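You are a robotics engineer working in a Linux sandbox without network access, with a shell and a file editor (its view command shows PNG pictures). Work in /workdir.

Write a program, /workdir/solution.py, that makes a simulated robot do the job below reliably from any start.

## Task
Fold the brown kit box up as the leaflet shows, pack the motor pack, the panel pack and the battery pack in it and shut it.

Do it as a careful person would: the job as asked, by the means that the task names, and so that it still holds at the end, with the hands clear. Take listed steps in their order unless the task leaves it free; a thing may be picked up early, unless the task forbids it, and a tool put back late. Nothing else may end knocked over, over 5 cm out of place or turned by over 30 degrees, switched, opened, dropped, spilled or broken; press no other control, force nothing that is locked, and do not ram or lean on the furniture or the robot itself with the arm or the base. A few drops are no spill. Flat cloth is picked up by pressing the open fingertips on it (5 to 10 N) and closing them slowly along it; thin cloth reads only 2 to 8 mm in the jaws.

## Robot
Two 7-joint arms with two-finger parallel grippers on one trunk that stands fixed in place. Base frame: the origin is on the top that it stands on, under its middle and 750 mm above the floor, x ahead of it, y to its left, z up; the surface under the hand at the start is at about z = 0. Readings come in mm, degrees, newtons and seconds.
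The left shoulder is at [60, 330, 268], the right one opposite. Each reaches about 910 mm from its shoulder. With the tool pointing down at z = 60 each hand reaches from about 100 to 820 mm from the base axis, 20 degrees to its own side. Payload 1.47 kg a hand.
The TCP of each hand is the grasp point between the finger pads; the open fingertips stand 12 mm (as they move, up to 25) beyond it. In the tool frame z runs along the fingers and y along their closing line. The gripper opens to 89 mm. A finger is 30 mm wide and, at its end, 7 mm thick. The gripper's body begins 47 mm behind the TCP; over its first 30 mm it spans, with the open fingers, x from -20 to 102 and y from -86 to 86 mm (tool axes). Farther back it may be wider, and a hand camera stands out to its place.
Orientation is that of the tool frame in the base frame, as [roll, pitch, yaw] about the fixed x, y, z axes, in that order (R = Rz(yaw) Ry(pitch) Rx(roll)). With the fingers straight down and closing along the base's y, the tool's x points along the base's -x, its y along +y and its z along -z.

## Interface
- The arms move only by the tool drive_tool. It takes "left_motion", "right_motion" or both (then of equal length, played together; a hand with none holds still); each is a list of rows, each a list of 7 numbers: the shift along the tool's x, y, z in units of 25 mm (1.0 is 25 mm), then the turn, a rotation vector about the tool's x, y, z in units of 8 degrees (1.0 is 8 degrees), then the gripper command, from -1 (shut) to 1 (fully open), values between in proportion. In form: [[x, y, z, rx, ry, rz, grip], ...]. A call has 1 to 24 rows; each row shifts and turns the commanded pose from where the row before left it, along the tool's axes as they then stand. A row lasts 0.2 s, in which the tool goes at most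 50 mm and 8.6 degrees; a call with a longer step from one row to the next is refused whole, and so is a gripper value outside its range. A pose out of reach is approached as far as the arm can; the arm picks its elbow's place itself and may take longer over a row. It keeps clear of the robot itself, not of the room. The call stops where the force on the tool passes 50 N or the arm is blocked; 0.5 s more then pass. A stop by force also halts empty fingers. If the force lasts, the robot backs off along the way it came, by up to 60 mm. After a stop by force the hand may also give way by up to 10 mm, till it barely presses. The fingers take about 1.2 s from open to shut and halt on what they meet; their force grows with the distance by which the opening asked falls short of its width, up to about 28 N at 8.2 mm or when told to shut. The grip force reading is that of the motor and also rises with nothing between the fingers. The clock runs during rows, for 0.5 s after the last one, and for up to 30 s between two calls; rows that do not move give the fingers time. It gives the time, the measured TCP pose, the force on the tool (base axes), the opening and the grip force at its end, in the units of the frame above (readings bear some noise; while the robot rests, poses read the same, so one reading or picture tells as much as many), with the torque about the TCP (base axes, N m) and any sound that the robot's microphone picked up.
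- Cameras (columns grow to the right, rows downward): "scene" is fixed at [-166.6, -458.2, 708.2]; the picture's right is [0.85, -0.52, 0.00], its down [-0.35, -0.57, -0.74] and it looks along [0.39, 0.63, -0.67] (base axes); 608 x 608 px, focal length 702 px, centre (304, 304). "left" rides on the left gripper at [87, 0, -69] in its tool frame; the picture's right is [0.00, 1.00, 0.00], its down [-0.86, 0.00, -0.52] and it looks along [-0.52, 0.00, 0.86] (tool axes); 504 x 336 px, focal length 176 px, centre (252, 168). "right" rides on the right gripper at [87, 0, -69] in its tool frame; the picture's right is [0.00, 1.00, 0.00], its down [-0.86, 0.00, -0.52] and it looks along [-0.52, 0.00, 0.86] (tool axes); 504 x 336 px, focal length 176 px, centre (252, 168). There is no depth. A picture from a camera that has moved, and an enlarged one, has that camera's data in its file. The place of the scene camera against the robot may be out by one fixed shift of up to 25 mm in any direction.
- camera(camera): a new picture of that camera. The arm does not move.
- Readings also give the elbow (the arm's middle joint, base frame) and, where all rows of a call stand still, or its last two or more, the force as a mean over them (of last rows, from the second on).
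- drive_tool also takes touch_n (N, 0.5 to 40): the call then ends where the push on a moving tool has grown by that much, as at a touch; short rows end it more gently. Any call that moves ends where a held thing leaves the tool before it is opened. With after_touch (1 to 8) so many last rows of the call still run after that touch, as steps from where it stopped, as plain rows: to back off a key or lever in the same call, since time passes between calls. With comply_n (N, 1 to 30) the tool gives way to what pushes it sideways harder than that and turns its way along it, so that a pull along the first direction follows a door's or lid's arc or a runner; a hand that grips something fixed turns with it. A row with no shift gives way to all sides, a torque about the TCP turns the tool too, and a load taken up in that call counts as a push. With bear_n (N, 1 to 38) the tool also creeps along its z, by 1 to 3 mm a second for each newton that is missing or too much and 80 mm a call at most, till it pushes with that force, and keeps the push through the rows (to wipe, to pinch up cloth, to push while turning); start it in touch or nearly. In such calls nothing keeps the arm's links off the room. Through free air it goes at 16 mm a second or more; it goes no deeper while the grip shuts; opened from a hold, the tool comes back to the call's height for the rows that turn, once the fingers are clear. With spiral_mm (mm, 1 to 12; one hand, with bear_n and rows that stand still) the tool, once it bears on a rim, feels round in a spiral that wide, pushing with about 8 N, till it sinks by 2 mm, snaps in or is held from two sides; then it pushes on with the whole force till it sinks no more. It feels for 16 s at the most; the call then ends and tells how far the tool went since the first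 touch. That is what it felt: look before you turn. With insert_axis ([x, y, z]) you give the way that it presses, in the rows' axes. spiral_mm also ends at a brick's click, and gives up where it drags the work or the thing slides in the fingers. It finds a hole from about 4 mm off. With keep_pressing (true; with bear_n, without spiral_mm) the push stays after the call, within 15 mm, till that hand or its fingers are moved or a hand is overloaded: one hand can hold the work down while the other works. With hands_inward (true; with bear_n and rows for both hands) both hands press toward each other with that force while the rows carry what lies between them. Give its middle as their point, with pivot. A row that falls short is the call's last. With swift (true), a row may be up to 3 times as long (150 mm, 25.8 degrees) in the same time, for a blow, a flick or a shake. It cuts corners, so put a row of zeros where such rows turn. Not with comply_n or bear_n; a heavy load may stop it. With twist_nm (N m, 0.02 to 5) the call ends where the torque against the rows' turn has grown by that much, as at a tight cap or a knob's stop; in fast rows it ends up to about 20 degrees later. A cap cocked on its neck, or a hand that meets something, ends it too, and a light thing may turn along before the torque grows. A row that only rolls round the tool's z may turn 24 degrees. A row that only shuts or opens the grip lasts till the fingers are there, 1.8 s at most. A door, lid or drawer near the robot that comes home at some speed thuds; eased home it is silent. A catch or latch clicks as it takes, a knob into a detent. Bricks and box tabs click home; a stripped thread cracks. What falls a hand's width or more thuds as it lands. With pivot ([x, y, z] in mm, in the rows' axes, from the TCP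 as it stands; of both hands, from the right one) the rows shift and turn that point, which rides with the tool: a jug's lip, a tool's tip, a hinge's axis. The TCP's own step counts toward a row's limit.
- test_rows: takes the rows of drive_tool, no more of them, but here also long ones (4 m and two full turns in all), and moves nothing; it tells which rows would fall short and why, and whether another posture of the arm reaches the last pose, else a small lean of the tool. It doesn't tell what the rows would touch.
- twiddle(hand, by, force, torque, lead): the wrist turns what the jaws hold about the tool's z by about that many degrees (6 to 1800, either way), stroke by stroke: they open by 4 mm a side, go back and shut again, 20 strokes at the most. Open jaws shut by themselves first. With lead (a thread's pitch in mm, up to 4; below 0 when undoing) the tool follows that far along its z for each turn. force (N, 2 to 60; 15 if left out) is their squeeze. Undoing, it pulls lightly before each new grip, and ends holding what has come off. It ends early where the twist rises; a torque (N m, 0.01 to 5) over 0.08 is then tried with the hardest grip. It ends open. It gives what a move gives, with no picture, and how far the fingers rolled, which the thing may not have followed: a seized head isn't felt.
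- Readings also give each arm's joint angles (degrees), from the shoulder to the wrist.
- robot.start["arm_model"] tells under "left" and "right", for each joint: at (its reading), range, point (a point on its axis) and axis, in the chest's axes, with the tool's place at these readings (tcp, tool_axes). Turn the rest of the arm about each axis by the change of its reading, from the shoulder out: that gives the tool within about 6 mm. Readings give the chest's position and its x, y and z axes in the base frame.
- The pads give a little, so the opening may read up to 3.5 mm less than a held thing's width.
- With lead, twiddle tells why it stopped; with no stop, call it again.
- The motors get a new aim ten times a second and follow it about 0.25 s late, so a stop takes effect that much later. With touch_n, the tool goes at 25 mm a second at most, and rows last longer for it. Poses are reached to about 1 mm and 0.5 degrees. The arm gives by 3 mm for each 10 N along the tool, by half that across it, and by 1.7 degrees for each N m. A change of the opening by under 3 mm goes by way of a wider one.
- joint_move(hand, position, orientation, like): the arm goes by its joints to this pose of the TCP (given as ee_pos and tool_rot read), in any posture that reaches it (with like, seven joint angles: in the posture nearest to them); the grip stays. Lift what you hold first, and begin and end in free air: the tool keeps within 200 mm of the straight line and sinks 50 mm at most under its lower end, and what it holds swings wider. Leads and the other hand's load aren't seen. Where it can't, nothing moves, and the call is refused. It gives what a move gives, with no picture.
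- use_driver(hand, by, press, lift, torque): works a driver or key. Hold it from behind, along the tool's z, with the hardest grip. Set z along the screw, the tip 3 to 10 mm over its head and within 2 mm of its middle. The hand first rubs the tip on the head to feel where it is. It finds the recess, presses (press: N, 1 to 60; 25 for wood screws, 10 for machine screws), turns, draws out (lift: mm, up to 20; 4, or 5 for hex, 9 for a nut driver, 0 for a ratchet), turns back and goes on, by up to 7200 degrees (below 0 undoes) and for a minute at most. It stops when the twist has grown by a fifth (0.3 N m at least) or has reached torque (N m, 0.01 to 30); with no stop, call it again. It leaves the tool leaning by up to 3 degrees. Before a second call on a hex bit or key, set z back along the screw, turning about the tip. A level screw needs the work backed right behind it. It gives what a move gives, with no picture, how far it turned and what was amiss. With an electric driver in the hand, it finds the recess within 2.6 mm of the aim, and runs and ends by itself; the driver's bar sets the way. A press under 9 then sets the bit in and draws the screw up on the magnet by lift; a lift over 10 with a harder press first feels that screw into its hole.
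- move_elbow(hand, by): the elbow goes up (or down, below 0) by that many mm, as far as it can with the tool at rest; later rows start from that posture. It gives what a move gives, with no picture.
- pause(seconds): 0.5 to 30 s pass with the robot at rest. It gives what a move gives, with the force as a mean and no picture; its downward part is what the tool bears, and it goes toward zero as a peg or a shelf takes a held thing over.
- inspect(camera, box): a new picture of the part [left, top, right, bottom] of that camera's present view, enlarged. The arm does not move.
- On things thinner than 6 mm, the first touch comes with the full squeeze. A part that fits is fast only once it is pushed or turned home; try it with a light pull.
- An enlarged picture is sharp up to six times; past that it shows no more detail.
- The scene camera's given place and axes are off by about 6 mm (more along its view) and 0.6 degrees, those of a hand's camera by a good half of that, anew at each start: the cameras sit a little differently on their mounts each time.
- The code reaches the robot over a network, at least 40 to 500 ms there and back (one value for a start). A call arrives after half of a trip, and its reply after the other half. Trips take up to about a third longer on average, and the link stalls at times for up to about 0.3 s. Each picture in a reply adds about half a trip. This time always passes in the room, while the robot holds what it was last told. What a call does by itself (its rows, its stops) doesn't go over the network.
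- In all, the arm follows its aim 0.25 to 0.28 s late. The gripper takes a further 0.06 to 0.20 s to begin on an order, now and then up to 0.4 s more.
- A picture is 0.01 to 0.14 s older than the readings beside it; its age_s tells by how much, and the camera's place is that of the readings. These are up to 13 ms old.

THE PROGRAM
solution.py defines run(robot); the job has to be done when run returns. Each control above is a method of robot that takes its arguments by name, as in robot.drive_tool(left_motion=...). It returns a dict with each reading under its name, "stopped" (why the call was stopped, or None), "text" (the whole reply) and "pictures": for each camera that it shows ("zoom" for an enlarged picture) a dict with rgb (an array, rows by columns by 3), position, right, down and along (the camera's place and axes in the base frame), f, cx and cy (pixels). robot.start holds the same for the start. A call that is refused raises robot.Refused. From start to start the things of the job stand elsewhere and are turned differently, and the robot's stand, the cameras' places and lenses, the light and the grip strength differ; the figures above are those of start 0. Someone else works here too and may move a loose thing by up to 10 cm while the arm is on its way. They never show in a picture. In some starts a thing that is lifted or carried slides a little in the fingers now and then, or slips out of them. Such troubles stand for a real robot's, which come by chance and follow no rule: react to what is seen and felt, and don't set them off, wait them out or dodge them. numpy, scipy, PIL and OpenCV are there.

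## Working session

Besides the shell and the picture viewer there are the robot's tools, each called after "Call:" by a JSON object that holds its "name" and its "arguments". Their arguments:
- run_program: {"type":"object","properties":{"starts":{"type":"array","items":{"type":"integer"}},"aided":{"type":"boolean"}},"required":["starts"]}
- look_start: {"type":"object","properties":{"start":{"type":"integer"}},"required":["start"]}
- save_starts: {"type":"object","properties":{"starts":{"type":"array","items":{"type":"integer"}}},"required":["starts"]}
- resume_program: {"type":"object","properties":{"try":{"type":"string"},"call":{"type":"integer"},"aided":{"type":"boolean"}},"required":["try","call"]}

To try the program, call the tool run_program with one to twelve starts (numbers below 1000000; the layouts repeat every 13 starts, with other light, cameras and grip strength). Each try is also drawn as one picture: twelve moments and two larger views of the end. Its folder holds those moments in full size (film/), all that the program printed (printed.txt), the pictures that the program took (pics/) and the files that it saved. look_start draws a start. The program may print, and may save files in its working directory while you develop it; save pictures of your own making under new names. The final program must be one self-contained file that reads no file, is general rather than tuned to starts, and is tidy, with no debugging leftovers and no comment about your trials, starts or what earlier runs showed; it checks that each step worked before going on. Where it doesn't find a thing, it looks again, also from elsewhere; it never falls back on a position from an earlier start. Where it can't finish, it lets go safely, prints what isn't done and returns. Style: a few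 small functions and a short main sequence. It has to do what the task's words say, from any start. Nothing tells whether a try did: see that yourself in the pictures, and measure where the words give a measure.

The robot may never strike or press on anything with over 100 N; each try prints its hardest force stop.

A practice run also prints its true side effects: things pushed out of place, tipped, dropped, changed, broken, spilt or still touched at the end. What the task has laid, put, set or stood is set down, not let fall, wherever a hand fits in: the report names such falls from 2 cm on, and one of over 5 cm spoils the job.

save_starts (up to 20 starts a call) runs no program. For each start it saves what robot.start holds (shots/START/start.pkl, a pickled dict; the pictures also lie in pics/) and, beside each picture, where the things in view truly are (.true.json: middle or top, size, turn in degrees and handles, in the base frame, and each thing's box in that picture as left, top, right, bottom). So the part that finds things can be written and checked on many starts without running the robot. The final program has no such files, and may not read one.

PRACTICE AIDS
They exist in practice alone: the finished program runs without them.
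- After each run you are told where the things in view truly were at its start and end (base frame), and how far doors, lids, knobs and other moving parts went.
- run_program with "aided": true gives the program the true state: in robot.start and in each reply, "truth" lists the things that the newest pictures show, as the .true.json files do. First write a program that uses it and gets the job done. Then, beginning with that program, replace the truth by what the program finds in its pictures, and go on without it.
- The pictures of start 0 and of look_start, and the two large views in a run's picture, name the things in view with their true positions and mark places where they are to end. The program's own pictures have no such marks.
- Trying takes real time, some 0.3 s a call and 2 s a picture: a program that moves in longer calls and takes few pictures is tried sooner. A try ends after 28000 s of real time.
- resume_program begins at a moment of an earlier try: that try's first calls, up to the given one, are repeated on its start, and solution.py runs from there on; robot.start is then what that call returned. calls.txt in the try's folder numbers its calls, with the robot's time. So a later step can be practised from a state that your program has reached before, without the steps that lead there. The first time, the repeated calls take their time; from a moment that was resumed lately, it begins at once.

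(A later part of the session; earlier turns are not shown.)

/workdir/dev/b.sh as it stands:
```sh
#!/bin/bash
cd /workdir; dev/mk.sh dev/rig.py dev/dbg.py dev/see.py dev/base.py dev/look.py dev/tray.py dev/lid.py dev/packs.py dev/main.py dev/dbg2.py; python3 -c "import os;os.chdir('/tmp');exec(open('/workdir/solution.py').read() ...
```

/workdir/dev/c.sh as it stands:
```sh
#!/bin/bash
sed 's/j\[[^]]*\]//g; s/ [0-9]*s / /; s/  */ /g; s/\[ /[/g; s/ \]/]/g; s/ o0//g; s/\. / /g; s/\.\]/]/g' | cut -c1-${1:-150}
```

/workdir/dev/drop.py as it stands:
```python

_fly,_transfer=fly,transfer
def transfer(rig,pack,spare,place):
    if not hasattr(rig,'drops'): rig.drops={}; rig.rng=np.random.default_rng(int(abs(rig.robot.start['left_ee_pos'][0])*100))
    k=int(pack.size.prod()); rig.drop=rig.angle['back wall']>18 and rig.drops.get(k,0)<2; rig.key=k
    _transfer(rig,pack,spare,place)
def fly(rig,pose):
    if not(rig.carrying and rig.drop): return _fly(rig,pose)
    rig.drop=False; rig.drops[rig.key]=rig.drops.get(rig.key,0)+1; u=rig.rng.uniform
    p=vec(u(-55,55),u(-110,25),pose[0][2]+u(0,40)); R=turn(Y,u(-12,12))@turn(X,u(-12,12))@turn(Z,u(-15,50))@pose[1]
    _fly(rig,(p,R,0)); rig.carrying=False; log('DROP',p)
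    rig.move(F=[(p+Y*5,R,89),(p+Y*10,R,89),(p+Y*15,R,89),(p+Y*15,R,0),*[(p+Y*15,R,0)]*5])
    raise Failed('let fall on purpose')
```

Call:
{"name": "run_program", "arguments": {"starts": [12,6,9], "aided": true}}

```text
start 12: the program ran to its end; ended at 107 s after 65 calls; force stops 0; side effects: none; picture: runs/075_start12/film.png
truly, at the start (base frame, mm): brown kit box middle [99.0, -163.0, 2.0], turned 20.0 degrees; motor pack middle [378.0, -578.0, 22.0], turned 66.0 degrees; brown kit box inside top [99.0, -161.0, 3.0], turned 20.0 degrees; panel pack middle [310.0, -540.0, 17.0], turned 57.0 degrees; battery pack middle [242.0, -502.0, 18.0], turned 69.0 degrees; box leaflet middle [438.0, -115.0, 133.0], turned -75.0 degrees; brown kit box right side middle [212.0, -121.0, 2.0], turned to 0.0 degrees (shut 90.0, open 0.0); brown kit box right back ear middle [179.0, -32.0, 2.0], turned to 0.0 degrees (shut 90.0, open 0.0); brown kit box right front ear middle [246.0, -213.0, 2.0], turned to -0.0 degrees (shut 90.0, open 0.0); yellow t-shirt middle [101.0, -1023.0, 36.0]; brown kit box right lid wing middle [137.0, 53.0, 2.0], turned to 0.0 degrees (shut 90.0, open 0.0); pack board middle [310.0, -540.0, 4.0], turned 61.0 degrees; brown kit box back wall middle [66.0, -73.0, 2.0], turned to -0.0 degrees (shut 90.0, open 0.0); blue tray middle [195.0, -1035.0, 20.0], turned -90.0 degrees; brown kit box front wall middle [132.0, -253.0, 2.0], turned to -0.0 degrees (shut 90.0, open 0.0); brown kit box wall top middle [142.0, -278.0, 2.0], turned to -0.0 degrees (shut 90.0, open 0.0)
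truly, at the end (base frame, mm): brown kit box middle [99.0, -162.0, 2.0], turned 20.0 degrees; motor pack middle [140.0, 27.0, 17.0], turned 178.0 degrees; brown kit box inside top [99.0, -161.0, 3.0], turned 20.0 degrees; panel pack middle [310.0, -540.0, 17.0], turned 57.0 degrees; battery pack middle [151.0, 83.0, 12.0], turned 178.0 degrees; brown kit box right lid wing middle [137.0, 53.0, 2.0], turned to -0.0 degrees (shut 90.0, open 0.0); brown kit box right back ear middle [180.0, -31.0, 2.0], turned to 0.0 degrees (shut 90.0, open 0.0); brown kit box lid middle [35.0, 12.0, 2.0], turned to -0.1 degrees (shut 90.0, open 0.0); brown kit box lid flap middle [5.0, 93.0, 2.0], turned to 0.1 degrees (shut 90.0, open 0.0); brown kit box back wall middle [66.0, -73.0, 2.0], turned to 0.1 degrees (shut 90.0, open 0.0); brown kit box right side middle [213.0, -121.0, 2.0], turned to 0.0 degrees (shut 90.0, open 0.0); brown kit box left lid wing middle [-69.0, -23.0, 2.0], turned to -0.0 degrees (shut 90.0, open 0.0); brown kit box left back ear middle [-46.0, -115.0, 2.0], turned to 0.0 degrees (shut 90.0, open 0.0); brown kit box right front ear middle [246.0, -212.0, 2.0], turned to 0.0 degrees (shut 90.0, open 0.0); box leaflet middle [438.0, -115.0, 133.0], turned -75.0 degrees; brown kit box left side middle [-14.0, -204.0, 2.0], turned to 0.0 degrees (shut 90.0, open 0.0)
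truly, parts that move: brown kit box right side turns from 90 (shut) to 0 (open) degrees: 0 at the start, 0 to 0 on the way, 0 at the end; brown kit box right back ear turns from 90 (shut) to 0 (open) degrees: 0 at the start, 0 to 0 on the way, 0 at the end; brown kit box right front ear turns from 90 (shut) to 0 (open) degrees: -0 at the start, -0 to -0 on the way, 0 at the end; brown kit box right lid wing turns from 90 (shut) to 0 (open) degrees: 0 at the start, -0.1 to 0 on the way, -0 at the end; brown kit box back wall turns from 90 (shut) to 0 (open) degrees: -0 at the start, -0.1 to 0.1 on the way, 0.1 at the end; brown kit box front wall turns from 90 (shut) to 0 (open) degrees: -0 at the start, -0 to -0 on the way, 0 at the end; brown kit box wall top turns from 90 (shut) to 0 (open) degrees: -0 at the start, -0 to -0 on the way, 0 at the end; brown kit box inner wall turns from 90 (shut) to 0 (open) degrees: -0 at the start, -0 to -0 on the way, 0 at the end
12

start 6: the program ran to its end; ended at 111 s after 67 calls; force stops 0; side effects: none; picture: runs/075_start6/film.png
truly, at the start (base frame, mm): brown kit box middle [120.0, 182.0, 2.0], turned 175.0 degrees; motor pack middle [173.0, 520.0, 22.0], turned 51.0 degrees; brown kit box inside top [120.0, 181.0, 3.0], turned 175.0 degrees; panel pack middle [117.0, 574.0, 17.0], turned 42.0 degrees; battery pack middle [62.0, 629.0, 18.0], turned 54.0 degrees; pack board middle [117.0, 574.0, 4.0], turned 46.0 degrees; yellow t-shirt middle [149.0, 973.0, 36.0]; blue tray middle [55.0, 985.0, 20.0], turned 90.0 degrees; brown kit box left back ear middle [233.0, 78.0, 2.0], turned to 0.0 degrees (shut 90.0, open 0.0); brown kit box left lid wing middle [215.0, -15.0, 2.0], turned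 to 0.0 degrees (shut 90.0, open 0.0); brown kit box left side middle [241.0, 172.0, 2.0], turned to 0.0 degrees (shut 90.0, open 0.0)
truly, at the end (base frame, mm): brown kit box middle [121.0, 181.0, 2.0], turned 175.0 degrees; motor pack middle [139.0, -28.0, 17.0], turned 2.0 degrees; brown kit box inside top [120.0, 180.0, 3.0], turned 175.0 degrees; panel pack middle [117.0, 574.0, 17.0], turned 42.0 degrees; battery pack middle [148.0, -84.0, 13.0], turned 2.0 degrees; brown kit box lid flap middle [98.0, -90.0, 2.0], turned to 0.1 degrees (shut 90.0, open 0.0); brown kit box lid middle [105.0, -4.0, 2.0], turned to -0.0 degrees (shut 90.0, open 0.0); brown kit box left lid wing middle [215.0, -16.0, 2.0], turned to 0.1 degrees (shut 90.0, open 0.0); brown kit box back wall middle [113.0, 86.0, 2.0], turned to 0.0 degrees (shut 90.0, open 0.0); brown kit box left back ear middle [233.0, 77.0, 2.0], turned to 0.0 degrees (shut 90.0, open 0.0); brown kit box right lid wing middle [-5.0, 2.0, 2.0], turned to 0.0 degrees (shut 90.0, open 0.0); brown kit box right back ear middle [-7.0, 96.0, 2.0], turned to 0.0 degrees (shut 90.0, open 0.0); brown kit box left side middle [241.0, 172.0, 2.0], turned to 0.0 degrees (shut 90.0, open 0.0); brown kit box right side middle [0.0, 191.0, 2.0], turned to -0.0 degrees (shut 90.0, open 0.0); brown kit box front wall middle [128.0, 277.0, 2.0], turned to 0.0 degrees (shut 90.0, open 0.0); brown kit box left front ear middle [249.0, 269.0, 2.0], turned to 0.0 degrees (shut 90.0, open 0.0)
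truly, parts that move: brown kit box left back ear turns from 90 (shut) to 0 (open) degrees: 0 at the start, 0 to 0 on the way, 0 at the end; brown kit box left lid wing turns from 90 (shut) to 0 (open) degrees: 0 at the start, 0 to 0.1 on the way, 0.1 at the end; brown kit box left side turns from 90 (shut) to 0 (open) degrees: 0 at the start, 0 to 0 on the way, 0 at the end; brown kit box left front ear turns from 90 (shut) to 0 (open) degrees: -0 at the start, -0 to -0 on the way, 0 at the end; brown kit box inner wall turns from 90 (shut) to 0 (open) degrees: 0 at the start, 0 to 0 on the way, 0 at the end; brown kit box wall top turns from 90 (shut) to 0 (open) degrees: -0 at the start, -0 to -0 on the way, 0 at the end; brown kit box front wall turns from 90 (shut) to 0 (open) degrees: -0 at the start, -0 to -0 on the way, 0 at the end; brown kit box right front ear turns from 90 (shut) to 0 (open) degrees: -0 at the start, -0 to -0 on the way, 0 at the end
6

start 9: the program ran to its end; ended at 114 s after 70 calls; force stops 0; side effects: none; picture: runs/075_start9/film.png
truly, at the start (base frame, mm): brown kit box middle [195.0, -161.0, 2.0], turned 161.0 degrees; motor pack middle [211.0, 194.0, 22.0], turned 94.0 degrees; brown kit box inside top [195.0, -163.0, 3.0], turned 161.0 degrees; panel pack middle [133.0, 195.0, 17.0], turned 85.0 degrees; battery pack middle [55.0, 197.0, 18.0], turned 97.0 degrees; brown kit box left front ear middle [341.0, -107.0, 2.0], turned to -0.0 degrees (shut 90.0, open 0.0); brown kit box left side middle [310.0, -200.0, 2.0], turned to 0.0 degrees (shut 90.0, open 0.0); brown kit box wall top middle [234.0, -44.0, 2.0], turned to -0.0 degrees (shut 90.0, open 0.0); brown kit box front wall middle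 [226.0, -70.0, 2.0], turned to -0.0 degrees (shut 90.0, open 0.0); brown kit box inner wall middle [243.0, -19.0, 2.0], turned to 0.0 degrees (shut 90.0, open 0.0); brown kit box left back ear middle [279.0, -290.0, 2.0], turned to 0.0 degrees (shut 90.0, open 0.0); brown kit box back wall middle [165.0, -252.0, 2.0], turned to -0.0 degrees (shut 90.0, open 0.0); pack board middle [133.0, 195.0, 4.0], turned 89.0 degrees; brown kit box left lid wing middle [240.0, -376.0, 2.0], turned to 0.0 degrees (shut 90.0, open 0.0); brown kit box right front ear middle [112.0, -31.0, 2.0], turned to -0.0 degrees (shut 90.0, open 0.0)
truly, at the end (base frame, mm): brown kit box middle [195.0, -162.0, 2.0], turned 161.0 degrees; motor pack middle [141.0, -28.0, 17.0], turned -177.0 degrees; brown kit box inside top [195.0, -163.0, 3.0], turned 161.0 degrees; panel pack middle [133.0, 195.0, 17.0], turned 85.0 degrees; battery pack middle [147.0, -84.0, 13.0], turned -178.0 degrees; brown kit box right front ear middle [112.0, -31.0, 2.0], turned to -0.0 degrees (shut 90.0, open 0.0); brown kit box front wall middle [226.0, -71.0, 2.0], turned to -0.0 degrees (shut 90.0, open 0.0); brown kit box wall top middle [235.0, -45.0, 2.0], turned to 0.1 degrees (shut 90.0, open 0.0); brown kit box right side middle [81.0, -123.0, 2.0], turned to 0.0 degrees (shut 90.0, open 0.0); brown kit box inner wall middle [243.0, -19.0, 2.0], turned to 0.0 degrees (shut 90.0, open 0.0); brown kit box right back ear middle [51.0, -214.0, 2.0], turned to 0.0 degrees (shut 90.0, open 0.0); brown kit box back wall middle [165.0, -252.0, 2.0], turned to -0.0 degrees (shut 90.0, open 0.0); brown kit box left front ear middle [341.0, -108.0, 2.0], turned to 0.0 degrees (shut 90.0, open 0.0); brown kit box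 left side middle [310.0, -200.0, 2.0], turned to -0.0 degrees (shut 90.0, open 0.0); pack board middle [133.0, 195.0, 4.0], turned 89.0 degrees; brown kit box left back ear middle [279.0, -290.0, 2.0], turned to -0.0 degrees (shut 90.0, open 0.0)
truly, parts that move: brown kit box left front ear turns from 90 (shut) to 0 (open) degrees: -0 at the start, -0 to -0 on the way, 0 at the end; brown kit box left side turns from 90 (shut) to 0 (open) degrees: 0 at the start, 0 to 0 on the way, -0 at the end; brown kit box wall top turns from 90 (shut) to 0 (open) degrees: -0 at the start, -0 to 0.1 on the way, 0.1 at the end; brown kit box front wall turns from 90 (shut) to 0 (open) degrees: -0 at the start, -0 to -0 on the way, -0 at the end; brown kit box inner wall turns from 90 (shut) to 0 (open) degrees: 0 at the start, 0 to 0 on the way, 0 at the end; brown kit box left back ear turns from 90 (shut) to 0 (open) degrees: 0 at the start, 0 to 0 on the way, -0 at the end; brown kit box back wall turns from 90 (shut) to 0 (open) degrees: -0 at the start, -0 to -0 on the way, -0 at the end; brown kit box left lid wing turns from 90 (shut) to 0 (open) degrees: 0 at the start, 0 to 0 on the way, 0 at the end
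9
transfer: the fingers landed on something
```

```bash
cd /workdir; grep -v "^  see" runs/075_start9/log.txt | dev/c.sh 170 | tail -32
```

```text
motor pack spare 26 room [25 6]
TROUBLE transfer the fingers landed on something
at N[94.6 277.2 342] e[0 0 0] F[0 -1 0] o89 F[31.4 -244.9 57.8] e[0 0 0] F[0 -1 4] o66 box[5 105 2] 21
 packs | mot [4 -229 10] y-106 h28 s0.78 err[-7 -3 2] 16
 packs | mot [10 -225 8] y-91 h28 s0.95 err[-1 0 0] 1 | pan [-45 -252 8] y-84 h18 s0.92 err[-1 0 0] 1 | bat [-122 -258 8] y-99 h19 s0.90 err[0 0 0] 4
 packs | mot [10 -226 8] y-92 h28 s0.93 err[-1 0 0] 2 | pan [-44 -254 8] y-86 h18 s0.92 err[0 -1 0] 3 | bat [-121 -256 8] y-98 h19 s0.92 err[1 1 0] 3
motor pack spare 0 room [6 -12]
nudge [15 -0.5 0] 1.5515691527743416
on top F[9 -221.5 62.8] e[0 0 0] F[1 0 1] box[5 105 2] 21
nudged F[24.3 -221 62.6] e[0 0 0] F[-2 1 5] box[5 105 2] 21
 packs | mot [24 -226 8] y-89 h28 s0.92 err[-2 0 0] -1
 packs | mot [24 -226 8] y-89 h28 s0.92 err[-2 0 0] -1 | pan [-45 -253 8] y-82 h18 s0.92 err[-1 0 0] -1 | bat [-122 -258 8] y-98 h19 s0.90 err[0 0 0] 3
 packs | mot [24 -226 8] y-90 h28 s0.91 err[-1 0 0] -0 | pan [-44 -253 8] y-85 h18 s0.91 err[0 0 0] 2 | bat [-122 -257 8] y-101 h19 s0.92 err[1 0 0] 6
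motor pack spare 26 room [21 2]
gripped F[25.4 -221.5 46] e[0 0 0] F[0 0 0] o39 box[5 105 2] 21
down F[-39.2 -25.4 41.1] e[0 0 0] F[0 -1 1] o39 box[5 106 2] 21
 packs | mot [-43 -24 3] y0 h28 s0.95 err[0 1 0] 0 | pan [-39 -243 16] y-85 h18 s0.86 err[5 10 8] 2 | bat [-119 -251 8] y-100 h19 s0.89 err[3 7 0] 5
['panel pack', 'battery pack']
 packs | bat [-120 -256 8] y-100 h19 s0.86 err[3 1 0] 5
 packs | pan [-47 -252 8] y-83 h18 s0.97 err[-3 0 0] 0 | bat [-123 -259 8] y-94 h19 s0.92 err[-1 -1 0] -1
 packs | pan [-48 -253 8] y-83 h18 s0.96 err[-3 0 0] 0 | bat [-120 -258 11] y-86 h19 s0.89 err[2 -1 2] -9
nudge [-1 15 0] 2.5
on top F[-121 -247.5 55.5] e[0 0 0] F[1 1 1] box[5 106 2] 21
nudged F[-122.3 -231 55.4] e[0 0 0] F[0 -1 9] box[5 106 2] 21
 packs | bat [-125 -243 8] y-94 h19 s0.93 err[-1 -1 0] -1
 packs | pan [-47 -252 8] y-84 h18 s0.97 err[-2 0 0] 1 | bat [-125 -241 8] y-94 h19 s0.93 err[-2 0 0] -1
 packs | pan [-48 -253 8] y-84 h18 s0.96 err[-3 0 0] 1 | bat [-125 -242 8] y-95 h19 s0.92 err[-1 0 0] 0
battery pack spare 26 room [29 8]
gripped F[-124.4 -231.5 41.1] e[0 0 0] F[0 0 0] o33 box[5 106 2] 21
down F[-30.8 26.1 37] e[0 0 0] F[0 0 -1] o33 box[5 106 2] 21
 packs | mot [-43 -29 3] y0 h28 s0.96 err[1 1 0] -1 | pan [-38 -238 20] y-86 h18 s0.86 err[7 15 12] 3 | bat [-39 27 3] y-1 h19 s0.93 err[1 0 0] 1
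['panel pack']
```

```bash
cd /workdir; dev/b.sh; cat dev/drop.py >> solution.py; python3 -m py_compile solution.py
```

```text
(no output)
```

Call:
{"name": "run_program", "arguments": {"starts": [117,118,119,120,121,122,123,124,125,126,127,128], "aided": true}}

```text
start 117: the program ran to its end; ended at 1313 s after 709 calls; force stops 0; side effects: battery pack was let fall 5 cm into its place; picture: runs/076_start117/film.png
truly, at the start (base frame, mm): brown kit box middle [163.0, 152.0, 2.0], turned 0.0 degrees; motor pack middle [318.0, -121.0, 22.0], turned 127.0 degrees; brown kit box inside top [163.0, 154.0, 3.0], turned 0.0 degrees; panel pack middle [252.0, -162.0, 17.0], turned 118.0 degrees; box leaflet middle [420.0, 187.0, 133.0], turned -88.0 degrees; brown kit box right side middle [284.0, 153.0, 2.0], turned to 0.0 degrees (shut 90.0, open 0.0); pack board middle [252.0, -162.0, 4.0], turned 122.0 degrees; brown kit box right back ear middle [283.0, 248.0, 2.0], turned to 0.0 degrees (shut 90.0, open 0.0); brown kit box right front ear middle [284.0, 56.0, 2.0], turned to -0.0 degrees (shut 90.0, open 0.0); brown kit box right lid wing middle [272.0, 342.0, 2.0], turned to 0.0 degrees (shut 90.0, open 0.0); brown kit box back wall middle [162.0, 248.0, 2.0], turned to -0.0 degrees (shut 90.0, open 0.0); brown kit box front wall middle [164.0, 57.0, 2.0], turned to -0.0 degrees (shut 90.0, open 0.0); brown kit box lid middle [162.0, 339.0, 2.0], turned to 0.0 degrees (shut 90.0, open 0.0); brown kit box wall top middle [164.0, 29.0, 2.0], turned to -0.0 degrees (shut 90.0, open 0.0); brown kit box inner wall middle [164.0, 2.0, 2.0], turned to 0.0 degrees (shut 90.0, open 0.0); brown kit box lid flap middle [161.0,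 425.0, 2.0], turned to 0.0 degrees (shut 90.0, open 0.0)
truly, at the end (base frame, mm): brown kit box lid middle [193.0, 69.0, 52.0], turned to 90.5 degrees (shut 90.0, open 0.0); brown kit box wall top middle [185.0, -6.0, 50.0], turned to 87.6 degrees (shut 90.0, open 0.0); brown kit box lid flap middle [186.0, 2.0, 34.0], turned to 88.8 degrees (shut 90.0, open 0.0); brown kit box left lid wing middle [103.0, 76.0, 34.0], turned to 94.7 degrees (shut 90.0, open 0.0); brown kit box inner wall middle [185.0, -2.0, 26.0], turned to 91.5 degrees (shut 90.0, open 0.0); brown kit box back wall middle [201.0, 134.0, 26.0], turned to 87.5 degrees (shut 90.0, open 0.0); brown kit box front wall middle [185.0, -9.0, 26.0], turned to 89.4 degrees (shut 90.0, open 0.0); brown kit box right lid wing middle [282.0, 56.0, 34.0], turned to 96.6 degrees (shut 90.0, open 0.0); brown kit box left side middle [96.0, 73.0, 26.0], turned to 89.2 degrees (shut 90.0, open 0.0); brown kit box right side middle [288.0, 51.0, 26.0], turned to 89.8 degrees (shut 90.0, open 0.0); box leaflet middle [420.0, 187.0, 133.0], turned -88.0 degrees; pack board middle [252.0, -160.0, 4.0], turned 122.0 degrees
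truly, parts that move: brown kit box right side turns from 90 (shut) to 0 (open) degrees: 0 at the start, 0 to 147.7 on the way, 89.8 at the end; brown kit box right back ear turns from 90 (shut) to 0 (open) degrees: 0 at the start, -29.2 to 172 on the way, 92.2 at the end; brown kit box right front ear turns from 90 (shut) to 0 (open) degrees: -0 at the start, -29.2 to 144.9 on the way, 89.6 at the end; brown kit box right lid wing turns from 90 (shut) to 0 (open) degrees: 0 at the start, 0 to 172 on the way, 96.6 at the end; brown kit box back wall turns from 90 (shut) to 0 (open) degrees: -0 at the start, -0.1 to 90.6 on the way, 87.5 at the end; brown kit box front wall turns from 90 (shut) to 0 (open) degrees: -0 at the start, -0.2 to 90.6 on the way, 89.4 at the end; brown kit box lid turns from 90 (shut) to 0 (open) degrees: 0 at the start, -1.7 to 90.5 on the way, 90.5 at the end; brown kit box wall top turns from 90 (shut) to 0 (open) degrees: -0 at the start, -0 to 96.5 on the way, 87.6 at the end
0
transfer: let fall on purpose
transfer: let fall on purpose
transfer: let fall on purpose
transfer: let fall on purpose
transfer: the fingers landed on something
transfer: stopped in row 1 (right hand): the held thing left the tool; the commanded pose is now the measured one
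transfer: let fall on purpose
transfer: let fall on purpose

start 118: the program ran to its end; ended at 1874 s after 1159 calls; force stops 1, the hardest at 50 N; side effects: none; picture: runs/076_start118/film.png
truly, at the start (base frame, mm): brown kit box middle [180.0, 150.0, 2.0], turned -16.0 degrees; motor pack middle [270.0, -349.0, 22.0], turned 22.0 degrees; brown kit box inside top [180.0, 152.0, 3.0], turned -16.0 degrees; battery pack middle [223.0, -200.0, 18.0], turned 25.0 degrees; box leaflet middle [515.0, -29.0, 133.0], turned -108.0 degrees; brown kit box right side middle [296.0, 116.0, 2.0], turned to 0.0 degrees (shut 90.0, open 0.0); brown kit box right back ear middle [322.0, 208.0, 2.0], turned to 0.0 degrees (shut 90.0, open 0.0); brown kit box right front ear middle [268.0, 23.0, 2.0], turned to -0.0 degrees (shut 90.0, open 0.0); pack board middle [247.0, -274.0, 4.0], turned 17.0 degrees; brown kit box right lid wing middle [339.0, 301.0, 2.0], turned to 0.0 degrees (shut 90.0, open 0.0); brown kit box back wall middle [207.0, 242.0, 2.0], turned to -0.0 degrees (shut 90.0, open 0.0); brown kit box front wall middle [153.0, 58.0, 2.0], turned to -0.0 degrees (shut 90.0, open 0.0); brown kit box lid middle [232.0, 329.0, 2.0], turned to 0.0 degrees (shut 90.0, open 0.0); brown kit box wall top middle [145.0, 32.0, 2.0], turned to -0.0 degrees (shut 90.0, open 0.0)
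truly, at the end (base frame, mm): brown kit box middle [243.0, 77.0, 2.0], turned -3.0 degrees; motor pack middle [196.0, 54.0, 28.0], turned -7.0 degrees; brown kit box inside top [243.0, 78.0, 3.0], turned -3.0 degrees; panel pack middle [255.0, 57.0, 12.0], turned -8.0 degrees; battery pack middle [223.0, -200.0, 18.0], turned 25.0 degrees; brown kit box wall top middle [240.0, 8.0, 50.0], turned to 89.5 degrees (shut 90.0, open 0.0); brown kit box left side middle [147.0, 81.0, 26.0], turned to 89.3 degrees (shut 90.0, open 0.0); brown kit box inner wall middle [240.0, 12.0, 26.0], turned to 89.7 degrees (shut 90.0, open 0.0); brown kit box front wall middle [240.0, 5.0, 26.0], turned to 89.4 degrees (shut 90.0, open 0.0); brown kit box left back ear middle [177.0, 147.0, 26.0], turned to 91.5 degrees (shut 90.0, open 0.0); brown kit box lid flap middle [254.0, 301.0, 121.0], turned to 49.7 degrees (shut 90.0, open 0.0); brown kit box left lid wing middle [160.0, 240.0, 82.0], turned to 94.1 degrees (shut 90.0, open 0.0); brown kit box back wall middle [248.0, 168.0, 15.0], turned to 34.0 degrees (shut 90.0, open 0.0); brown kit box lid middle [251.0, 243.0, 65.0], turned to -0.6 degrees (shut 90.0, open 0.0); brown kit box right back ear middle [316.0, 141.0, 26.0], turned to 91.6 degrees (shut 90.0, open 0.0); brown kit box right side middle [340.0, 72.0, 26.0], turned to 89.4 degrees (shut 90.0, open 0.0)
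truly, parts that move: brown kit box right side turns from 90 (shut) to 0 (open) degrees: 0 at the start, 0 to 146.5 on the way, 89.4 at the end; brown kit box right back ear turns from 90 (shut) to 0 (open) degrees: 0 at the start, -25.2 to 172 on the way, 91.6 at the end; brown kit box right front ear turns from 90 (shut) to 0 (open) degrees: -0 at the start, -25.2 to 147.9 on the way, 89.6 at the end; brown kit box right lid wing turns from 90 (shut) to 0 (open) degrees: 0 at the start, 0 to 172 on the way, 97.1 at the end; brown kit box back wall turns from 90 (shut) to 0 (open) degrees: -0 at the start, -0.3 to 88.6 on the way, 34 at the end; brown kit box front wall turns from 90 (shut) to 0 (open) degrees: -0 at the start, -0.2 to 90.6 on the way, 89.4 at the end; brown kit box lid turns from 90 (shut) to 0 (open) degrees: 0 at the start, -0.6 to 7.1 on the way, -0.6 at the end; brown kit box wall top turns from 90 (shut) to 0 (open) degrees: -0 at the start, -0 to 95.2 on the way, 89.5 at the end
1
transfer: let fall on purpose
transfer: let fall on purpose
transfer: let fall on purpose
transfer: let fall on purpose
pack_box: the panel pack is not to be gripped
pack_box: the panel pack is not to be gripped
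carry: stopped in row 3 (right hand): the force on the tool passed its limit at 50 N (the readings are from after the stop); the commanded pose is now the measured one
transfer: the fingers landed on something
transfer: the fingers landed on something
transfer: the fingers landed on something
transfer: the fingers landed on something
transfer: the fingers landed on something
transfer: the fingers landed on something
pack_box: the panel pack is not to be gripped
transfer: the fingers landed on something
transfer: the fingers landed on something
transfer: the fingers landed on something
transfer: the fingers landed on something
pack_box: the panel pack is not to be gripped
Stopped: pack_box did not work. Not done: pack box, shut lid

start 119: the program ran to its end; ended at 1941 s after 1209 calls; force stops 2, the hardest at 50 N; side effects: cell pack was dropped, not set down; panel pack was let fall 3 cm into its place; battery pack was let fall 6 cm into its place; picture: runs/076_start119/film.png
truly, at the start (base frame, mm): brown kit box middle [164.0, -140.0, 2.0], turned -11.0 degrees; motor pack middle [84.0, -575.0, 22.0], turned -52.0 degrees; brown kit box inside top [164.0, -139.0, 3.0], turned -11.0 degrees; panel pack middle [150.0, -532.0, 17.0], turned -61.0 degrees; battery pack middle [215.0, -489.0, 18.0], turned -49.0 degrees; box leaflet middle [462.0, -190.0, 133.0], turned -106.0 degrees; pack board middle [150.0, -532.0, 4.0], turned -57.0 degrees; brown kit box right back ear middle [301.0, -71.0, 2.0], turned to 0.0 degrees (shut 90.0, open 0.0); brown kit box right lid wing middle [309.0, 23.0, 2.0], turned to 0.0 degrees (shut 90.0, open 0.0); brown kit box right side middle [282.0, -164.0, 2.0], turned to 0.0 degrees (shut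 90.0, open 0.0); yellow t-shirt middle [101.0, -1023.0, 36.0]; brown kit box back wall middle [183.0, -47.0, 2.0], turned to -0.0 degrees (shut 90.0, open 0.0); brown kit box lid middle [201.0, 42.0, 2.0], turned to 0.0 degrees (shut 90.0, open 0.0); brown kit box right front ear middle [262.0, -260.0, 2.0], turned to -0.0 degrees (shut 90.0, open 0.0); blue tray middle [195.0, -1035.0, 20.0], turned -90.0 degrees; brown kit box lid flap middle [218.0, 126.0, 2.0], turned to 0.0 degrees (shut 90.0, open 0.0)
truly, at the end (base frame, mm): brown kit box middle [190.0, 55.0, 2.0], turned -2.0 degrees; motor pack middle [146.0, 26.0, 17.0], turned -7.0 degrees; brown kit box inside top [190.0, 56.0, 3.0], turned -2.0 degrees; panel pack middle [262.0, 49.0, 37.0], turned 178.0 degrees; battery pack middle [209.0, 33.0, 31.0], turned -95.0 degrees; brown kit box wall top middle [188.0, -14.0, 50.0], turned to 88.0 degrees (shut 90.0, open 0.0); brown kit box inner wall middle [188.0, -10.0, 26.0], turned to 91.2 degrees (shut 90.0, open 0.0); brown kit box front wall middle [187.0, -17.0, 26.0], turned to 89.4 degrees (shut 90.0, open 0.0); brown kit box left back ear middle [123.0, 124.0, 26.0], turned to 93.6 degrees (shut 90.0, open 0.0); brown kit box right back ear middle [263.0, 120.0, 26.0], turned to 90.0 degrees (shut 90.0, open 0.0); brown kit box left side middle [93.0, 58.0, 26.0], turned to 89.1 degrees (shut 90.0, open 0.0); brown kit box right side middle [287.0, 51.0, 26.0], turned to 89.3 degrees (shut 90.0, open 0.0); brown kit box lid middle [197.0, 223.0, 64.0], turned to -0.8 degrees (shut 90.0, open 0.0); brown kit box left lid wing middle [106.0, 219.0, 81.0], turned to 93.8 degrees (shut 90.0, open 0.0); brown kit box back wall middle [194.0, 146.0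, 15.0], turned to 33.3 degrees (shut 90.0, open 0.0); brown kit box right lid wing middle [288.0, 212.0, 81.0], turned to 92.0 degrees (shut 90.0, open 0.0)
truly, parts that move: brown kit box right back ear turns from 90 (shut) to 0 (open) degrees: 0 at the start, -25.2 to 172 on the way, 90 at the end; brown kit box right lid wing turns from 90 (shut) to 0 (open) degrees: 0 at the start, 0 to 172 on the way, 92 at the end; brown kit box right side turns from 90 (shut) to 0 (open) degrees: 0 at the start, 0 to 146.4 on the way, 89.3 at the end; brown kit box back wall turns from 90 (shut) to 0 (open) degrees: -0 at the start, -0.2 to 87.9 on the way, 33.3 at the end; brown kit box lid turns from 90 (shut) to 0 (open) degrees: 0 at the start, -0.8 to 7 on the way, -0.8 at the end; brown kit box right front ear turns from 90 (shut) to 0 (open) degrees: -0 at the start, -25.2 to 147.2 on the way, 89.6 at the end; brown kit box lid flap turns from 90 (shut) to 0 (open) degrees: 0 at the start, 0 to 117.1 on the way, 49.6 at the end; brown kit box inner wall turns from 90 (shut) to 0 (open) degrees: 0 at the start, 0 to 109.5 on the way, 91.2 at the end
2
transfer: let fall on purpose
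transfer: let fall on purpose
transfer: let fall on purpose
transfer: let fall on purpose
transfer: the jaws missed the pack
transfer: stopped in row 1 (right hand): the held thing left the tool; the commanded pose is now the measured one
transfer: let fall on purpose
pack_box: the battery pack is not to be gripped
carry: stopped in row 2 (right hand): the force on the tool passed its limit at 50 N (the readings are from after the stop); the commanded pose is now the measured one
transfer: the fingers landed on something
transfer: the fingers landed on something
transfer: the fingers landed on something
transfer: the fingers landed on something
transfer: the fingers landed on something
pack_box: the motor pack is not to be gripped
carry: stopped in row 2 (right hand): the force on the tool passed its limit at 50 N (the readings are from after the stop); the commanded pose is now the measured one
transfer: the fingers landed on something
transfer: the fingers landed on something
transfer: the fingers landed on something
pack_box: the panel pack is not to be gripped
transfer: stopped in row 2 (right hand): the held thing left the tool; the commanded pose is now the measured one
pack_box: it is not clear where the panel pack lies
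Stopped: pack_box did not work. Not done: pack box, shut lid

start 120: the program ran to its end; ended at 1622 s after 904 calls; force stops 0; side effects: panel pack was dropped, not set down; panel pack was let fall 7 cm into its place; picture: runs/076_start120/film.png
truly, at the start (base frame, mm): brown kit box middle [174.0, 145.0, 2.0], turned -12.0 degrees; motor pack middle [197.0, -169.0, 22.0], turned -63.0 degrees; brown kit box inside top [174.0, 147.0, 3.0], turned -12.0 degrees; panel pack middle [270.0, -140.0, 17.0], turned -72.0 degrees; battery pack middle [342.0, -111.0, 18.0], turned -60.0 degrees; box leaflet middle [473.0, 211.0, 133.0], turned -81.0 degrees; pack board middle [270.0, -140.0, 4.0], turned -68.0 degrees; brown kit box right back ear middle [312.0, 213.0, 2.0], turned to 0.0 degrees (shut 90.0, open 0.0); brown kit box right lid wing middle [321.0, 307.0, 2.0], turned to 0.0 degrees (shut 90.0, open 0.0); brown kit box right side middle [292.0, 120.0, 2.0], turned to 0.0 degrees (shut 90.0, open 0.0); brown kit box right front ear middle [272.0, 25.0, 2.0], turned to -0.0 degrees (shut 90.0, open 0.0); brown kit box lid middle [213.0, 327.0, 2.0], turned to 0.0 degrees (shut 90.0, open 0.0); brown kit box back wall middle [194.0, 239.0, 2.0], turned to -0.0 degrees (shut 90.0, open 0.0); brown kit box lid flap middle [231.0, 411.0, 2.0], turned to 0.0 degrees (shut 90.0, open 0.0); brown kit box inner wall middle [143.0, -2.0, 2.0], turned to 0.0 degrees (shut 90.0, open 0.0); brown kit box wall top middle [148.0, 25.0, 2.0], turned to -0.0 degrees (shut 90.0, open 0.0)
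truly, at the end (base frame, mm): brown kit box middle [225.0, 68.0, 2.0], turned -1.0 degrees; motor pack middle [185.0, 34.0, 23.0], turned -14.0 degrees; brown kit box inside top [225.0, 70.0, 3.0], turned -1.0 degrees; panel pack middle [235.0, 63.0, 12.0], turned 164.0 degrees; battery pack middle [343.0, -111.0, 18.0], turned -61.0 degrees; brown kit box wall top middle [223.0, 0.0, 50.0], turned to 83.0 degrees (shut 90.0, open 0.0); brown kit box left side middle [128.0, 71.0, 26.0], turned to 88.8 degrees (shut 90.0, open 0.0); brown kit box inner wall middle [223.0, 3.0, 27.0], turned to 96.0 degrees (shut 90.0, open 0.0); brown kit box left back ear middle [156.0, 137.0, 26.0], turned to 92.8 degrees (shut 90.0, open 0.0); brown kit box front wall middle [223.0, -4.0, 26.0], turned to 89.4 degrees (shut 90.0, open 0.0); brown kit box left lid wing middle [138.0, 229.0, 83.0], turned to 94.9 degrees (shut 90.0, open 0.0); brown kit box lid flap middle [230.0, 291.0, 124.0], turned to 50.6 degrees (shut 90.0, open 0.0); brown kit box back wall middle [227.0, 159.0, 15.0], turned to 35.0 degrees (shut 90.0, open 0.0); brown kit box lid middle [229.0, 234.0, 67.0], turned to -0.7 degrees (shut 90.0, open 0.0); brown kit box right back ear middle [296.0, 134.0, 26.0], turned to 91.7 degrees (shut 90.0, open 0.0); brown kit box right side middle [321.0, 66.0, 26.0], turned to 89.6 degrees (shut 90.0, open 0.0)
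truly, parts that move: brown kit box right back ear turns from 90 (shut) to 0 (open) degrees: 0 at the start, -23.7 to 172 on the way, 91.7 at the end; brown kit box right lid wing turns from 90 (shut) to 0 (open) degrees: 0 at the start, 0 to 172 on the way, 95.4 at the end; brown kit box right side turns from 90 (shut) to 0 (open) degrees: 0 at the start, 0 to 145.9 on the way, 89.6 at the end; brown kit box right front ear turns from 90 (shut) to 0 (open) degrees: -0 at the start, -23.8 to 148.8 on the way, 89.6 at the end; brown kit box lid turns from 90 (shut) to 0 (open) degrees: 0 at the start, -0.7 to 7.6 on the way, -0.7 at the end; brown kit box back wall turns from 90 (shut) to 0 (open) degrees: -0 at the start, -0.6 to 90.1 on the way, 35 at the end; brown kit box lid flap turns from 90 (shut) to 0 (open) degrees: 0 at the start, 0 to 108.6 on the way, 50.6 at the end; brown kit box inner wall turns from 90 (shut) to 0 (open) degrees: 0 at the start, 0 to 105.9 on the way, 96 at the end
3
transfer: let fall on purpose
transfer: let fall on purpose
transfer: let fall on purpose
transfer: let fall on purpose
pack_box: the panel pack is not to be gripped
pack_box: the panel pack is not to be gripped
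pack_box: the panel pack is not to be gripped
pack_box: the panel pack is not to be gripped
Stopped: pack_box did not work. Not done: pack box, shut lid

start 121: the program ran to its end; ended at 1773 s after 1086 calls; force stops 2, the hardest at 50 N; side effects: panel pack was dropped, not set down; cell pack was dropped, not set down; panel pack was let fall 8 cm into its place; battery pack was let fall 7 cm into its place; picture: runs/076_start121/film.png
truly, at the start (base frame, mm): brown kit box middle [152.0, -148.0, 2.0], turned -22.0 degrees; motor pack middle [215.0, -491.0, 22.0], turned 106.0 degrees; panel pack middle [138.0, -506.0, 17.0], turned 97.0 degrees; battery pack middle [62.0, -521.0, 18.0], turned 109.0 degrees; box leaflet middle [482.0, -148.0, 133.0], turned -84.0 degrees; brown kit box right lid wing middle [325.0, -13.0, 2.0], turned to 0.0 degrees (shut 90.0, open 0.0); brown kit box right back ear middle [300.0, -104.0, 2.0], turned to 0.0 degrees (shut 90.0, open 0.0); brown kit box lid middle [222.0, 25.0, 2.0], turned to 0.0 degrees (shut 90.0, open 0.0); brown kit box right side middle [264.0, -193.0, 2.0], turned to 0.0 degrees (shut 90.0, open 0.0); brown kit box lid flap middle [254.0, 105.0, 2.0], turned to 0.0 degrees (shut 90.0, open 0.0); yellow t-shirt middle [101.0, -923.0, 36.0]; brown kit box back wall middle [188.0, -59.0, 2.0], turned to -0.0 degrees (shut 90.0, open 0.0); blue tray middle [195.0, -935.0, 20.0], turned -90.0 degrees; pack board middle [138.0, -506.0, 4.0], turned 101.0 degrees; brown kit box right front ear middle [228.0, -283.0, 2.0], turned to -0.0 degrees (shut 90.0, open 0.0); brown kit box left lid wing middle [121.0, 69.0, 2.0], turned to 0.0 degrees (shut 90.0, open 0.0)
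truly, at the end (base frame, mm): brown kit box middle [210.0, 70.0, 2.0], turned -2.0 degrees; motor pack middle [164.0, 47.0, 17.0], turned 179.0 degrees; brown kit box inside top [210.0, 71.0, 3.0], turned -2.0 degrees; panel pack middle [244.0, 77.0, 12.0], turned 177.0 degrees; battery pack middle [232.0, 27.0, 13.0], turned 177.0 degrees; brown kit box wall top middle [207.0, 1.0, 50.0], turned to 87.7 degrees (shut 90.0, open 0.0); brown kit box inner wall middle [207.0, 5.0, 26.0], turned to 91.4 degrees (shut 90.0, open 0.0); brown kit box front wall middle [207.0, -2.0, 26.0], turned to 89.4 degrees (shut 90.0, open 0.0); brown kit box left side middle [113.0, 74.0, 26.0], turned to 89.1 degrees (shut 90.0, open 0.0); brown kit box left back ear middle [143.0, 140.0, 26.0], turned to 92.1 degrees (shut 90.0, open 0.0); brown kit box left lid wing middle [126.0, 231.0, 83.0], turned to 94.1 degrees (shut 90.0, open 0.0); brown kit box lid flap middle [219.0, 292.0, 124.0], turned to 49.5 degrees (shut 90.0, open 0.0); brown kit box right back ear middle [282.0, 134.0, 26.0], turned to 92.9 degrees (shut 90.0, open 0.0); brown kit box right side middle [307.0, 66.0, 26.0], turned to 89.3 degrees (shut 90.0, open 0.0); brown kit box back wall middle [214.0, 161.0, 15.0], turned to 35.0 degrees (shut 90.0, open 0.0); brown kit box lid middle [216.0, 236.0, 67.0], turned to -0.5 degrees (shut 90.0, open 0.0)
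truly, parts that move: brown kit box right lid wing turns from 90 (shut) to 0 (open) degrees: 0 at the start, 0 to 172 on the way, 92.4 at the end; brown kit box right back ear turns from 90 (shut) to 0 (open) degrees: 0 at the start, -25.5 to 172 on the way, 92.9 at the end; brown kit box lid turns from 90 (shut) to 0 (open) degrees: 0 at the start, -0.7 to 7 on the way, -0.5 at the end; brown kit box right side turns from 90 (shut) to 0 (open) degrees: 0 at the start, 0 to 146.5 on the way, 89.3 at the end; brown kit box lid flap turns from 90 (shut) to 0 (open) degrees: 0 at the start, 0 to 110 on the way, 49.5 at the end; brown kit box back wall turns from 90 (shut) to 0 (open) degrees: -0 at the start, -0.5 to 87.6 on the way, 35 at the end; brown kit box right front ear turns from 90 (shut) to 0 (open) degrees: -0 at the start, -25.6 to 143.1 on the way, 89.6 at the end; brown kit box left lid wing turns from 90 (shut) to 0 (open) degrees: 0 at the start, 0 to 172 on the way, 94.1 at the end
4
transfer: let fall on purpose
transfer: let fall on purpose
transfer: let fall on purpose
transfer: let fall on purpose
transfer: the fingers landed on something
transfer: the fingers landed on something
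transfer: the fingers landed on something
pack_box: the panel pack is not to be gripped
transfer: the fingers landed on something
transfer: stopped in row 2 (right hand): the held thing left the tool; the commanded pose is now the measured one
transfer: let fall on purpose
nudge: stopped in row 2 (right hand): the force on the tool passed its limit at 50 N (the readings are from after the stop); the commanded pose is now the measured one
pack_box: the battery pack is not to be gripped
nudge: stopped in row 4 (right hand): the force on the tool passed its limit at 50 N (the readings are from after the stop); the commanded pose is now the measured one
pack_box: the battery pack is not to be gripped
pack_box: the battery pack is not to be gripped
Stopped: pack_box did not work. Not done: pack box, shut lid

start 122: the program ran to its end; ended at 1309 s after 856 calls; force stops 0; side effects: none; picture: runs/076_start122/film.png
truly, at the start (base frame, mm): brown kit box middle [175.0, 171.0, 2.0], turned -4.0 degrees; motor pack middle [196.0, -201.0, 22.0], turned 89.0 degrees; brown kit box inside top [175.0, 172.0, 3.0], turned -4.0 degrees; panel pack middle [118.0, -193.0, 17.0], turned 80.0 degrees; battery pack middle [40.0, -186.0, 18.0], turned 92.0 degrees; box leaflet middle [442.0, 124.0, 133.0], turned -88.0 degrees; brown kit box right side middle [295.0, 162.0, 2.0], turned to 0.0 degrees (shut 90.0, open 0.0); brown kit box right front ear middle [288.0, 64.0, 2.0], turned to -0.0 degrees (shut 90.0, open 0.0); brown kit box right back ear middle [302.0, 257.0, 2.0], turned to 0.0 degrees (shut 90.0, open 0.0); brown kit box right lid wing middle [299.0, 351.0, 2.0], turned to 0.0 degrees (shut 90.0, open 0.0); brown kit box front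 wall middle [168.0, 75.0, 2.0], turned to -0.0 degrees (shut 90.0, open 0.0); pack board middle [118.0, -193.0, 4.0], turned 84.0 degrees; brown kit box wall top middle [166.0, 48.0, 2.0], turned to -0.0 degrees (shut 90.0, open 0.0); brown kit box inner wall middle [164.0, 21.0, 2.0], turned to 0.0 degrees (shut 90.0, open 0.0); brown kit box back wall middle [182.0, 266.0, 2.0], turned to -0.0 degrees (shut 90.0, open 0.0); brown kit box lid middle [189.0, 356.0, 2.0], turned to 0.0 degrees (shut 90.0, open 0.0)
truly, at the end (base frame, mm): brown kit box middle [189.0, 61.0, 2.0], turned -1.0 degrees; motor pack middle [126.0, 14.0, 23.0], turned -2.0 degrees; brown kit box inside top [189.0, 62.0, 3.0], turned -1.0 degrees; panel pack middle [118.0, -193.0, 17.0], turned 80.0 degrees; battery pack middle [40.0, -186.0, 18.0], turned 92.0 degrees; brown kit box wall top middle [187.0, -8.0, 50.0], turned to 86.2 degrees (shut 90.0, open 0.0); brown kit box inner wall middle [188.0, -4.0, 26.0], turned to 92.9 degrees (shut 90.0, open 0.0); brown kit box front wall middle [187.0, -11.0, 26.0], turned to 89.4 degrees (shut 90.0, open 0.0); brown kit box left back ear middle [121.0, 130.0, 26.0], turned to 91.4 degrees (shut 90.0, open 0.0); brown kit box right back ear middle [261.0, 126.0, 26.0], turned to 92.8 degrees (shut 90.0, open 0.0); brown kit box left side middle [92.0, 63.0, 26.0], turned to 89.0 degrees (shut 90.0, open 0.0); brown kit box right side middle [286.0, 58.0, 26.0], turned to 89.4 degrees (shut 90.0, open 0.0); brown kit box lid middle [194.0, 225.0, 68.0], turned to -0.3 degrees (shut 90.0, open 0.0); brown kit box left lid wing middle [102.0, 220.0, 84.0], turned to 93.3 degrees (shut 90.0, open 0.0); brown kit box right lid wing middle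 [283.0, 215.0, 84.0], turned to 97.8 degrees (shut 90.0, open 0.0); brown kit box back wall middle [192.0, 152.0, 16.0], turned to 35.6 degrees (shut 90.0, open 0.0)
truly, parts that move: brown kit box right side turns from 90 (shut) to 0 (open) degrees: 0 at the start, 0 to 145.9 on the way, 89.4 at the end; brown kit box right front ear turns from 90 (shut) to 0 (open) degrees: -0 at the start, -23.9 to 146 on the way, 89.6 at the end; brown kit box right back ear turns from 90 (shut) to 0 (open) degrees: 0 at the start, -23.9 to 172 on the way, 92.8 at the end; brown kit box right lid wing turns from 90 (shut) to 0 (open) degrees: 0 at the start, 0 to 172 on the way, 97.8 at the end; brown kit box front wall turns from 90 (shut) to 0 (open) degrees: -0 at the start, -0.2 to 90.6 on the way, 89.4 at the end; brown kit box wall top turns from 90 (shut) to 0 (open) degrees: -0 at the start, -0 to 96.4 on the way, 86.2 at the end; brown kit box inner wall turns from 90 (shut) to 0 (open) degrees: 0 at the start, 0 to 108.8 on the way, 92.9 at the end; brown kit box back wall turns from 90 (shut) to 0 (open) degrees: -0 at the start, -0.2 to 88.6 on the way, 35.6 at the end
5
transfer: let fall on purpose
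pack_box: the motor pack is not to be gripped
pack_box: the motor pack is not to be gripped
pack_box: the motor pack is not to be gripped
pack_box: the motor pack is not to be gripped
Stopped: pack_box did not work. Not done: pack box, shut lid

start 123: the program ran to its end; ended at 1246 s after 722 calls; force stops 0; side effects: motor pack was dropped, not set down; motor pack was let fall 5 cm into its place; picture: runs/076_start123/film.png
truly, at the start (base frame, mm): brown kit box middle [120.0, 182.0, 2.0], turned 175.0 degrees; motor pack middle [173.0, 520.0, 22.0], turned 51.0 degrees; brown kit box inside top [120.0, 181.0, 3.0], turned 175.0 degrees; panel pack middle [117.0, 574.0, 17.0], turned 42.0 degrees; battery pack middle [62.0, 629.0, 18.0], turned 54.0 degrees; pack board middle [117.0, 574.0, 4.0], turned 46.0 degrees; yellow t-shirt middle [149.0, 973.0, 36.0]; brown kit box left back ear middle [233.0, 78.0, 2.0], turned to 0.0 degrees (shut 90.0, open 0.0); brown kit box left lid wing middle [215.0, -15.0, 2.0], turned to 0.0 degrees (shut 90.0, open 0.0); blue tray middle [55.0, 985.0, 20.0], turned 90.0 degrees; brown kit box left side middle [241.0, 172.0, 2.0], turned to 0.0 degrees (shut 90.0, open 0.0)
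truly, at the end (base frame, mm): brown kit box middle [187.0, -55.0, 2.0], turned -176.0 degrees; brown kit box inside top [187.0, -57.0, 3.0], turned -176.0 degrees; brown kit box lid middle [187.0, -62.0, 52.0], turned to 90.3 degrees (shut 90.0, open 0.0); brown kit box wall top middle [182.0, 14.0, 50.0], turned to 87.2 degrees (shut 90.0, open 0.0); brown kit box lid flap middle [183.0, 5.0, 35.0], turned to 89.0 degrees (shut 90.0, open 0.0); brown kit box back wall middle [192.0, -127.0, 26.0], turned to 87.5 degrees (shut 90.0, open 0.0); brown kit box left lid wing middle [277.0, -52.0, 34.0], turned to 95.3 degrees (shut 90.0, open 0.0); brown kit box inner wall middle [183.0, 10.0, 26.0], turned to 91.9 degrees (shut 90.0, open 0.0); brown kit box front wall middle [182.0, 17.0, 26.0], turned to 89.4 degrees (shut 90.0, open 0.0); brown kit box right side middle [90.0, -61.0, 26.0], turned to 89.4 degrees (shut 90.0, open 0.0); brown kit box left side middle [283.0, -48.0, 26.0], turned to 89.8 degrees (shut 90.0, open 0.0)
truly, parts that move: brown kit box left back ear turns from 90 (shut) to 0 (open) degrees: 0 at the start, -23.1 to 172 on the way, 92.5 at the end; brown kit box left lid wing turns from 90 (shut) to 0 (open) degrees: 0 at the start, 0 to 172 on the way, 95.3 at the end; brown kit box left side turns from 90 (shut) to 0 (open) degrees: 0 at the start, 0 to 145.6 on the way, 89.8 at the end; brown kit box left front ear turns from 90 (shut) to 0 (open) degrees: -0 at the start, -23.1 to 148.7 on the way, 89.6 at the end; brown kit box inner wall turns from 90 (shut) to 0 (open) degrees: 0 at the start, 0 to 107.6 on the way, 91.9 at the end; brown kit box wall top turns from 90 (shut) to 0 (open) degrees: -0 at the start, -0 to 91.2 on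 the way, 87.2 at the end; brown kit box front wall turns from 90 (shut) to 0 (open) degrees: -0 at the start, -0.2 to 90.6 on the way, 89.4 at the end; brown kit box right front ear turns from 90 (shut) to 0 (open) degrees: -0 at the start, -26.4 to 96 on the way, 89.6 at the end
6
transfer: let fall on purpose
transfer: let fall on purpose
transfer: let fall on purpose
transfer: the jaws missed the pack
transfer: let fall on purpose
transfer: let fall on purpose
transfer: let fall on purpose

start 124: the program ran to its end; ended at 1463 s after 995 calls; force stops 1, the hardest at 50 N; side effects: cell pack was dropped, not set down; battery pack was let fall 9 cm into its place; picture: runs/076_start124/film.png
truly, at the start (base frame, mm): brown kit box middle [70.0, -152.0, 2.0], turned -177.0 degrees; motor pack middle [216.0, 192.0, 22.0], turned 105.0 degrees; brown kit box inside top [70.0, -153.0, 3.0], turned -177.0 degrees; panel pack middle [139.0, 178.0, 17.0], turned 96.0 degrees; battery pack middle [62.0, 164.0, 18.0], turned 108.0 degrees; brown kit box left front ear middle [185.0, -47.0, 2.0], turned to -0.0 degrees (shut 90.0, open 0.0); brown kit box left side middle [191.0, -145.0, 2.0], turned to 0.0 degrees (shut 90.0, open 0.0); brown kit box left back ear middle [196.0, -240.0, 2.0], turned to 0.0 degrees (shut 90.0, open 0.0)
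truly, at the end (base frame, mm): brown kit box middle [213.0, -76.0, 2.0], turned -177.0 degrees; motor pack middle [170.0, -56.0, 17.0], turned -177.0 degrees; brown kit box inside top [213.0, -78.0, 3.0], turned -177.0 degrees; panel pack middle [254.0, -62.0, 12.0], turned -177.0 degrees; battery pack middle [178.0, -119.0, 13.0], turned 146.0 degrees; brown kit box wall top middle [209.0, -8.0, 50.0], turned to 87.6 degrees (shut 90.0, open 0.0); brown kit box inner wall middle [210.0, -11.0, 26.0], turned to 91.5 degrees (shut 90.0, open 0.0); brown kit box front wall middle [209.0, -4.0, 26.0], turned to 89.4 degrees (shut 90.0, open 0.0); brown kit box right side middle [116.0, -81.0, 26.0], turned to 89.1 degrees (shut 90.0, open 0.0); brown kit box right back ear middle [147.0, -149.0, 26.0], turned to 88.4 degrees (shut 90.0, open 0.0); brown kit box lid flap middle [226.0, -304.0, 116.0], turned to 51.1 degrees (shut 90.0, open 0.0); brown kit box right lid wing middle [131.0, -243.0, 79.0], turned to 93.3 degrees (shut 90.0, open 0.0); brown kit box left side middle [310.0, -71.0, 26.0], turned to 89.6 degrees (shut 90.0, open 0.0); brown kit box left back ear middle [286.0, -139.0, 26.0], turned to 92.9 degrees (shut 90.0, open 0.0); brown kit box back wall middle [218.0, -168.0, 14.0], turned to 32.4 degrees (shut 90.0, open 0.0); brown kit box lid middle [223.0, -245.0, 62.0], turned to -0.8 degrees (shut 90.0, open 0.0)
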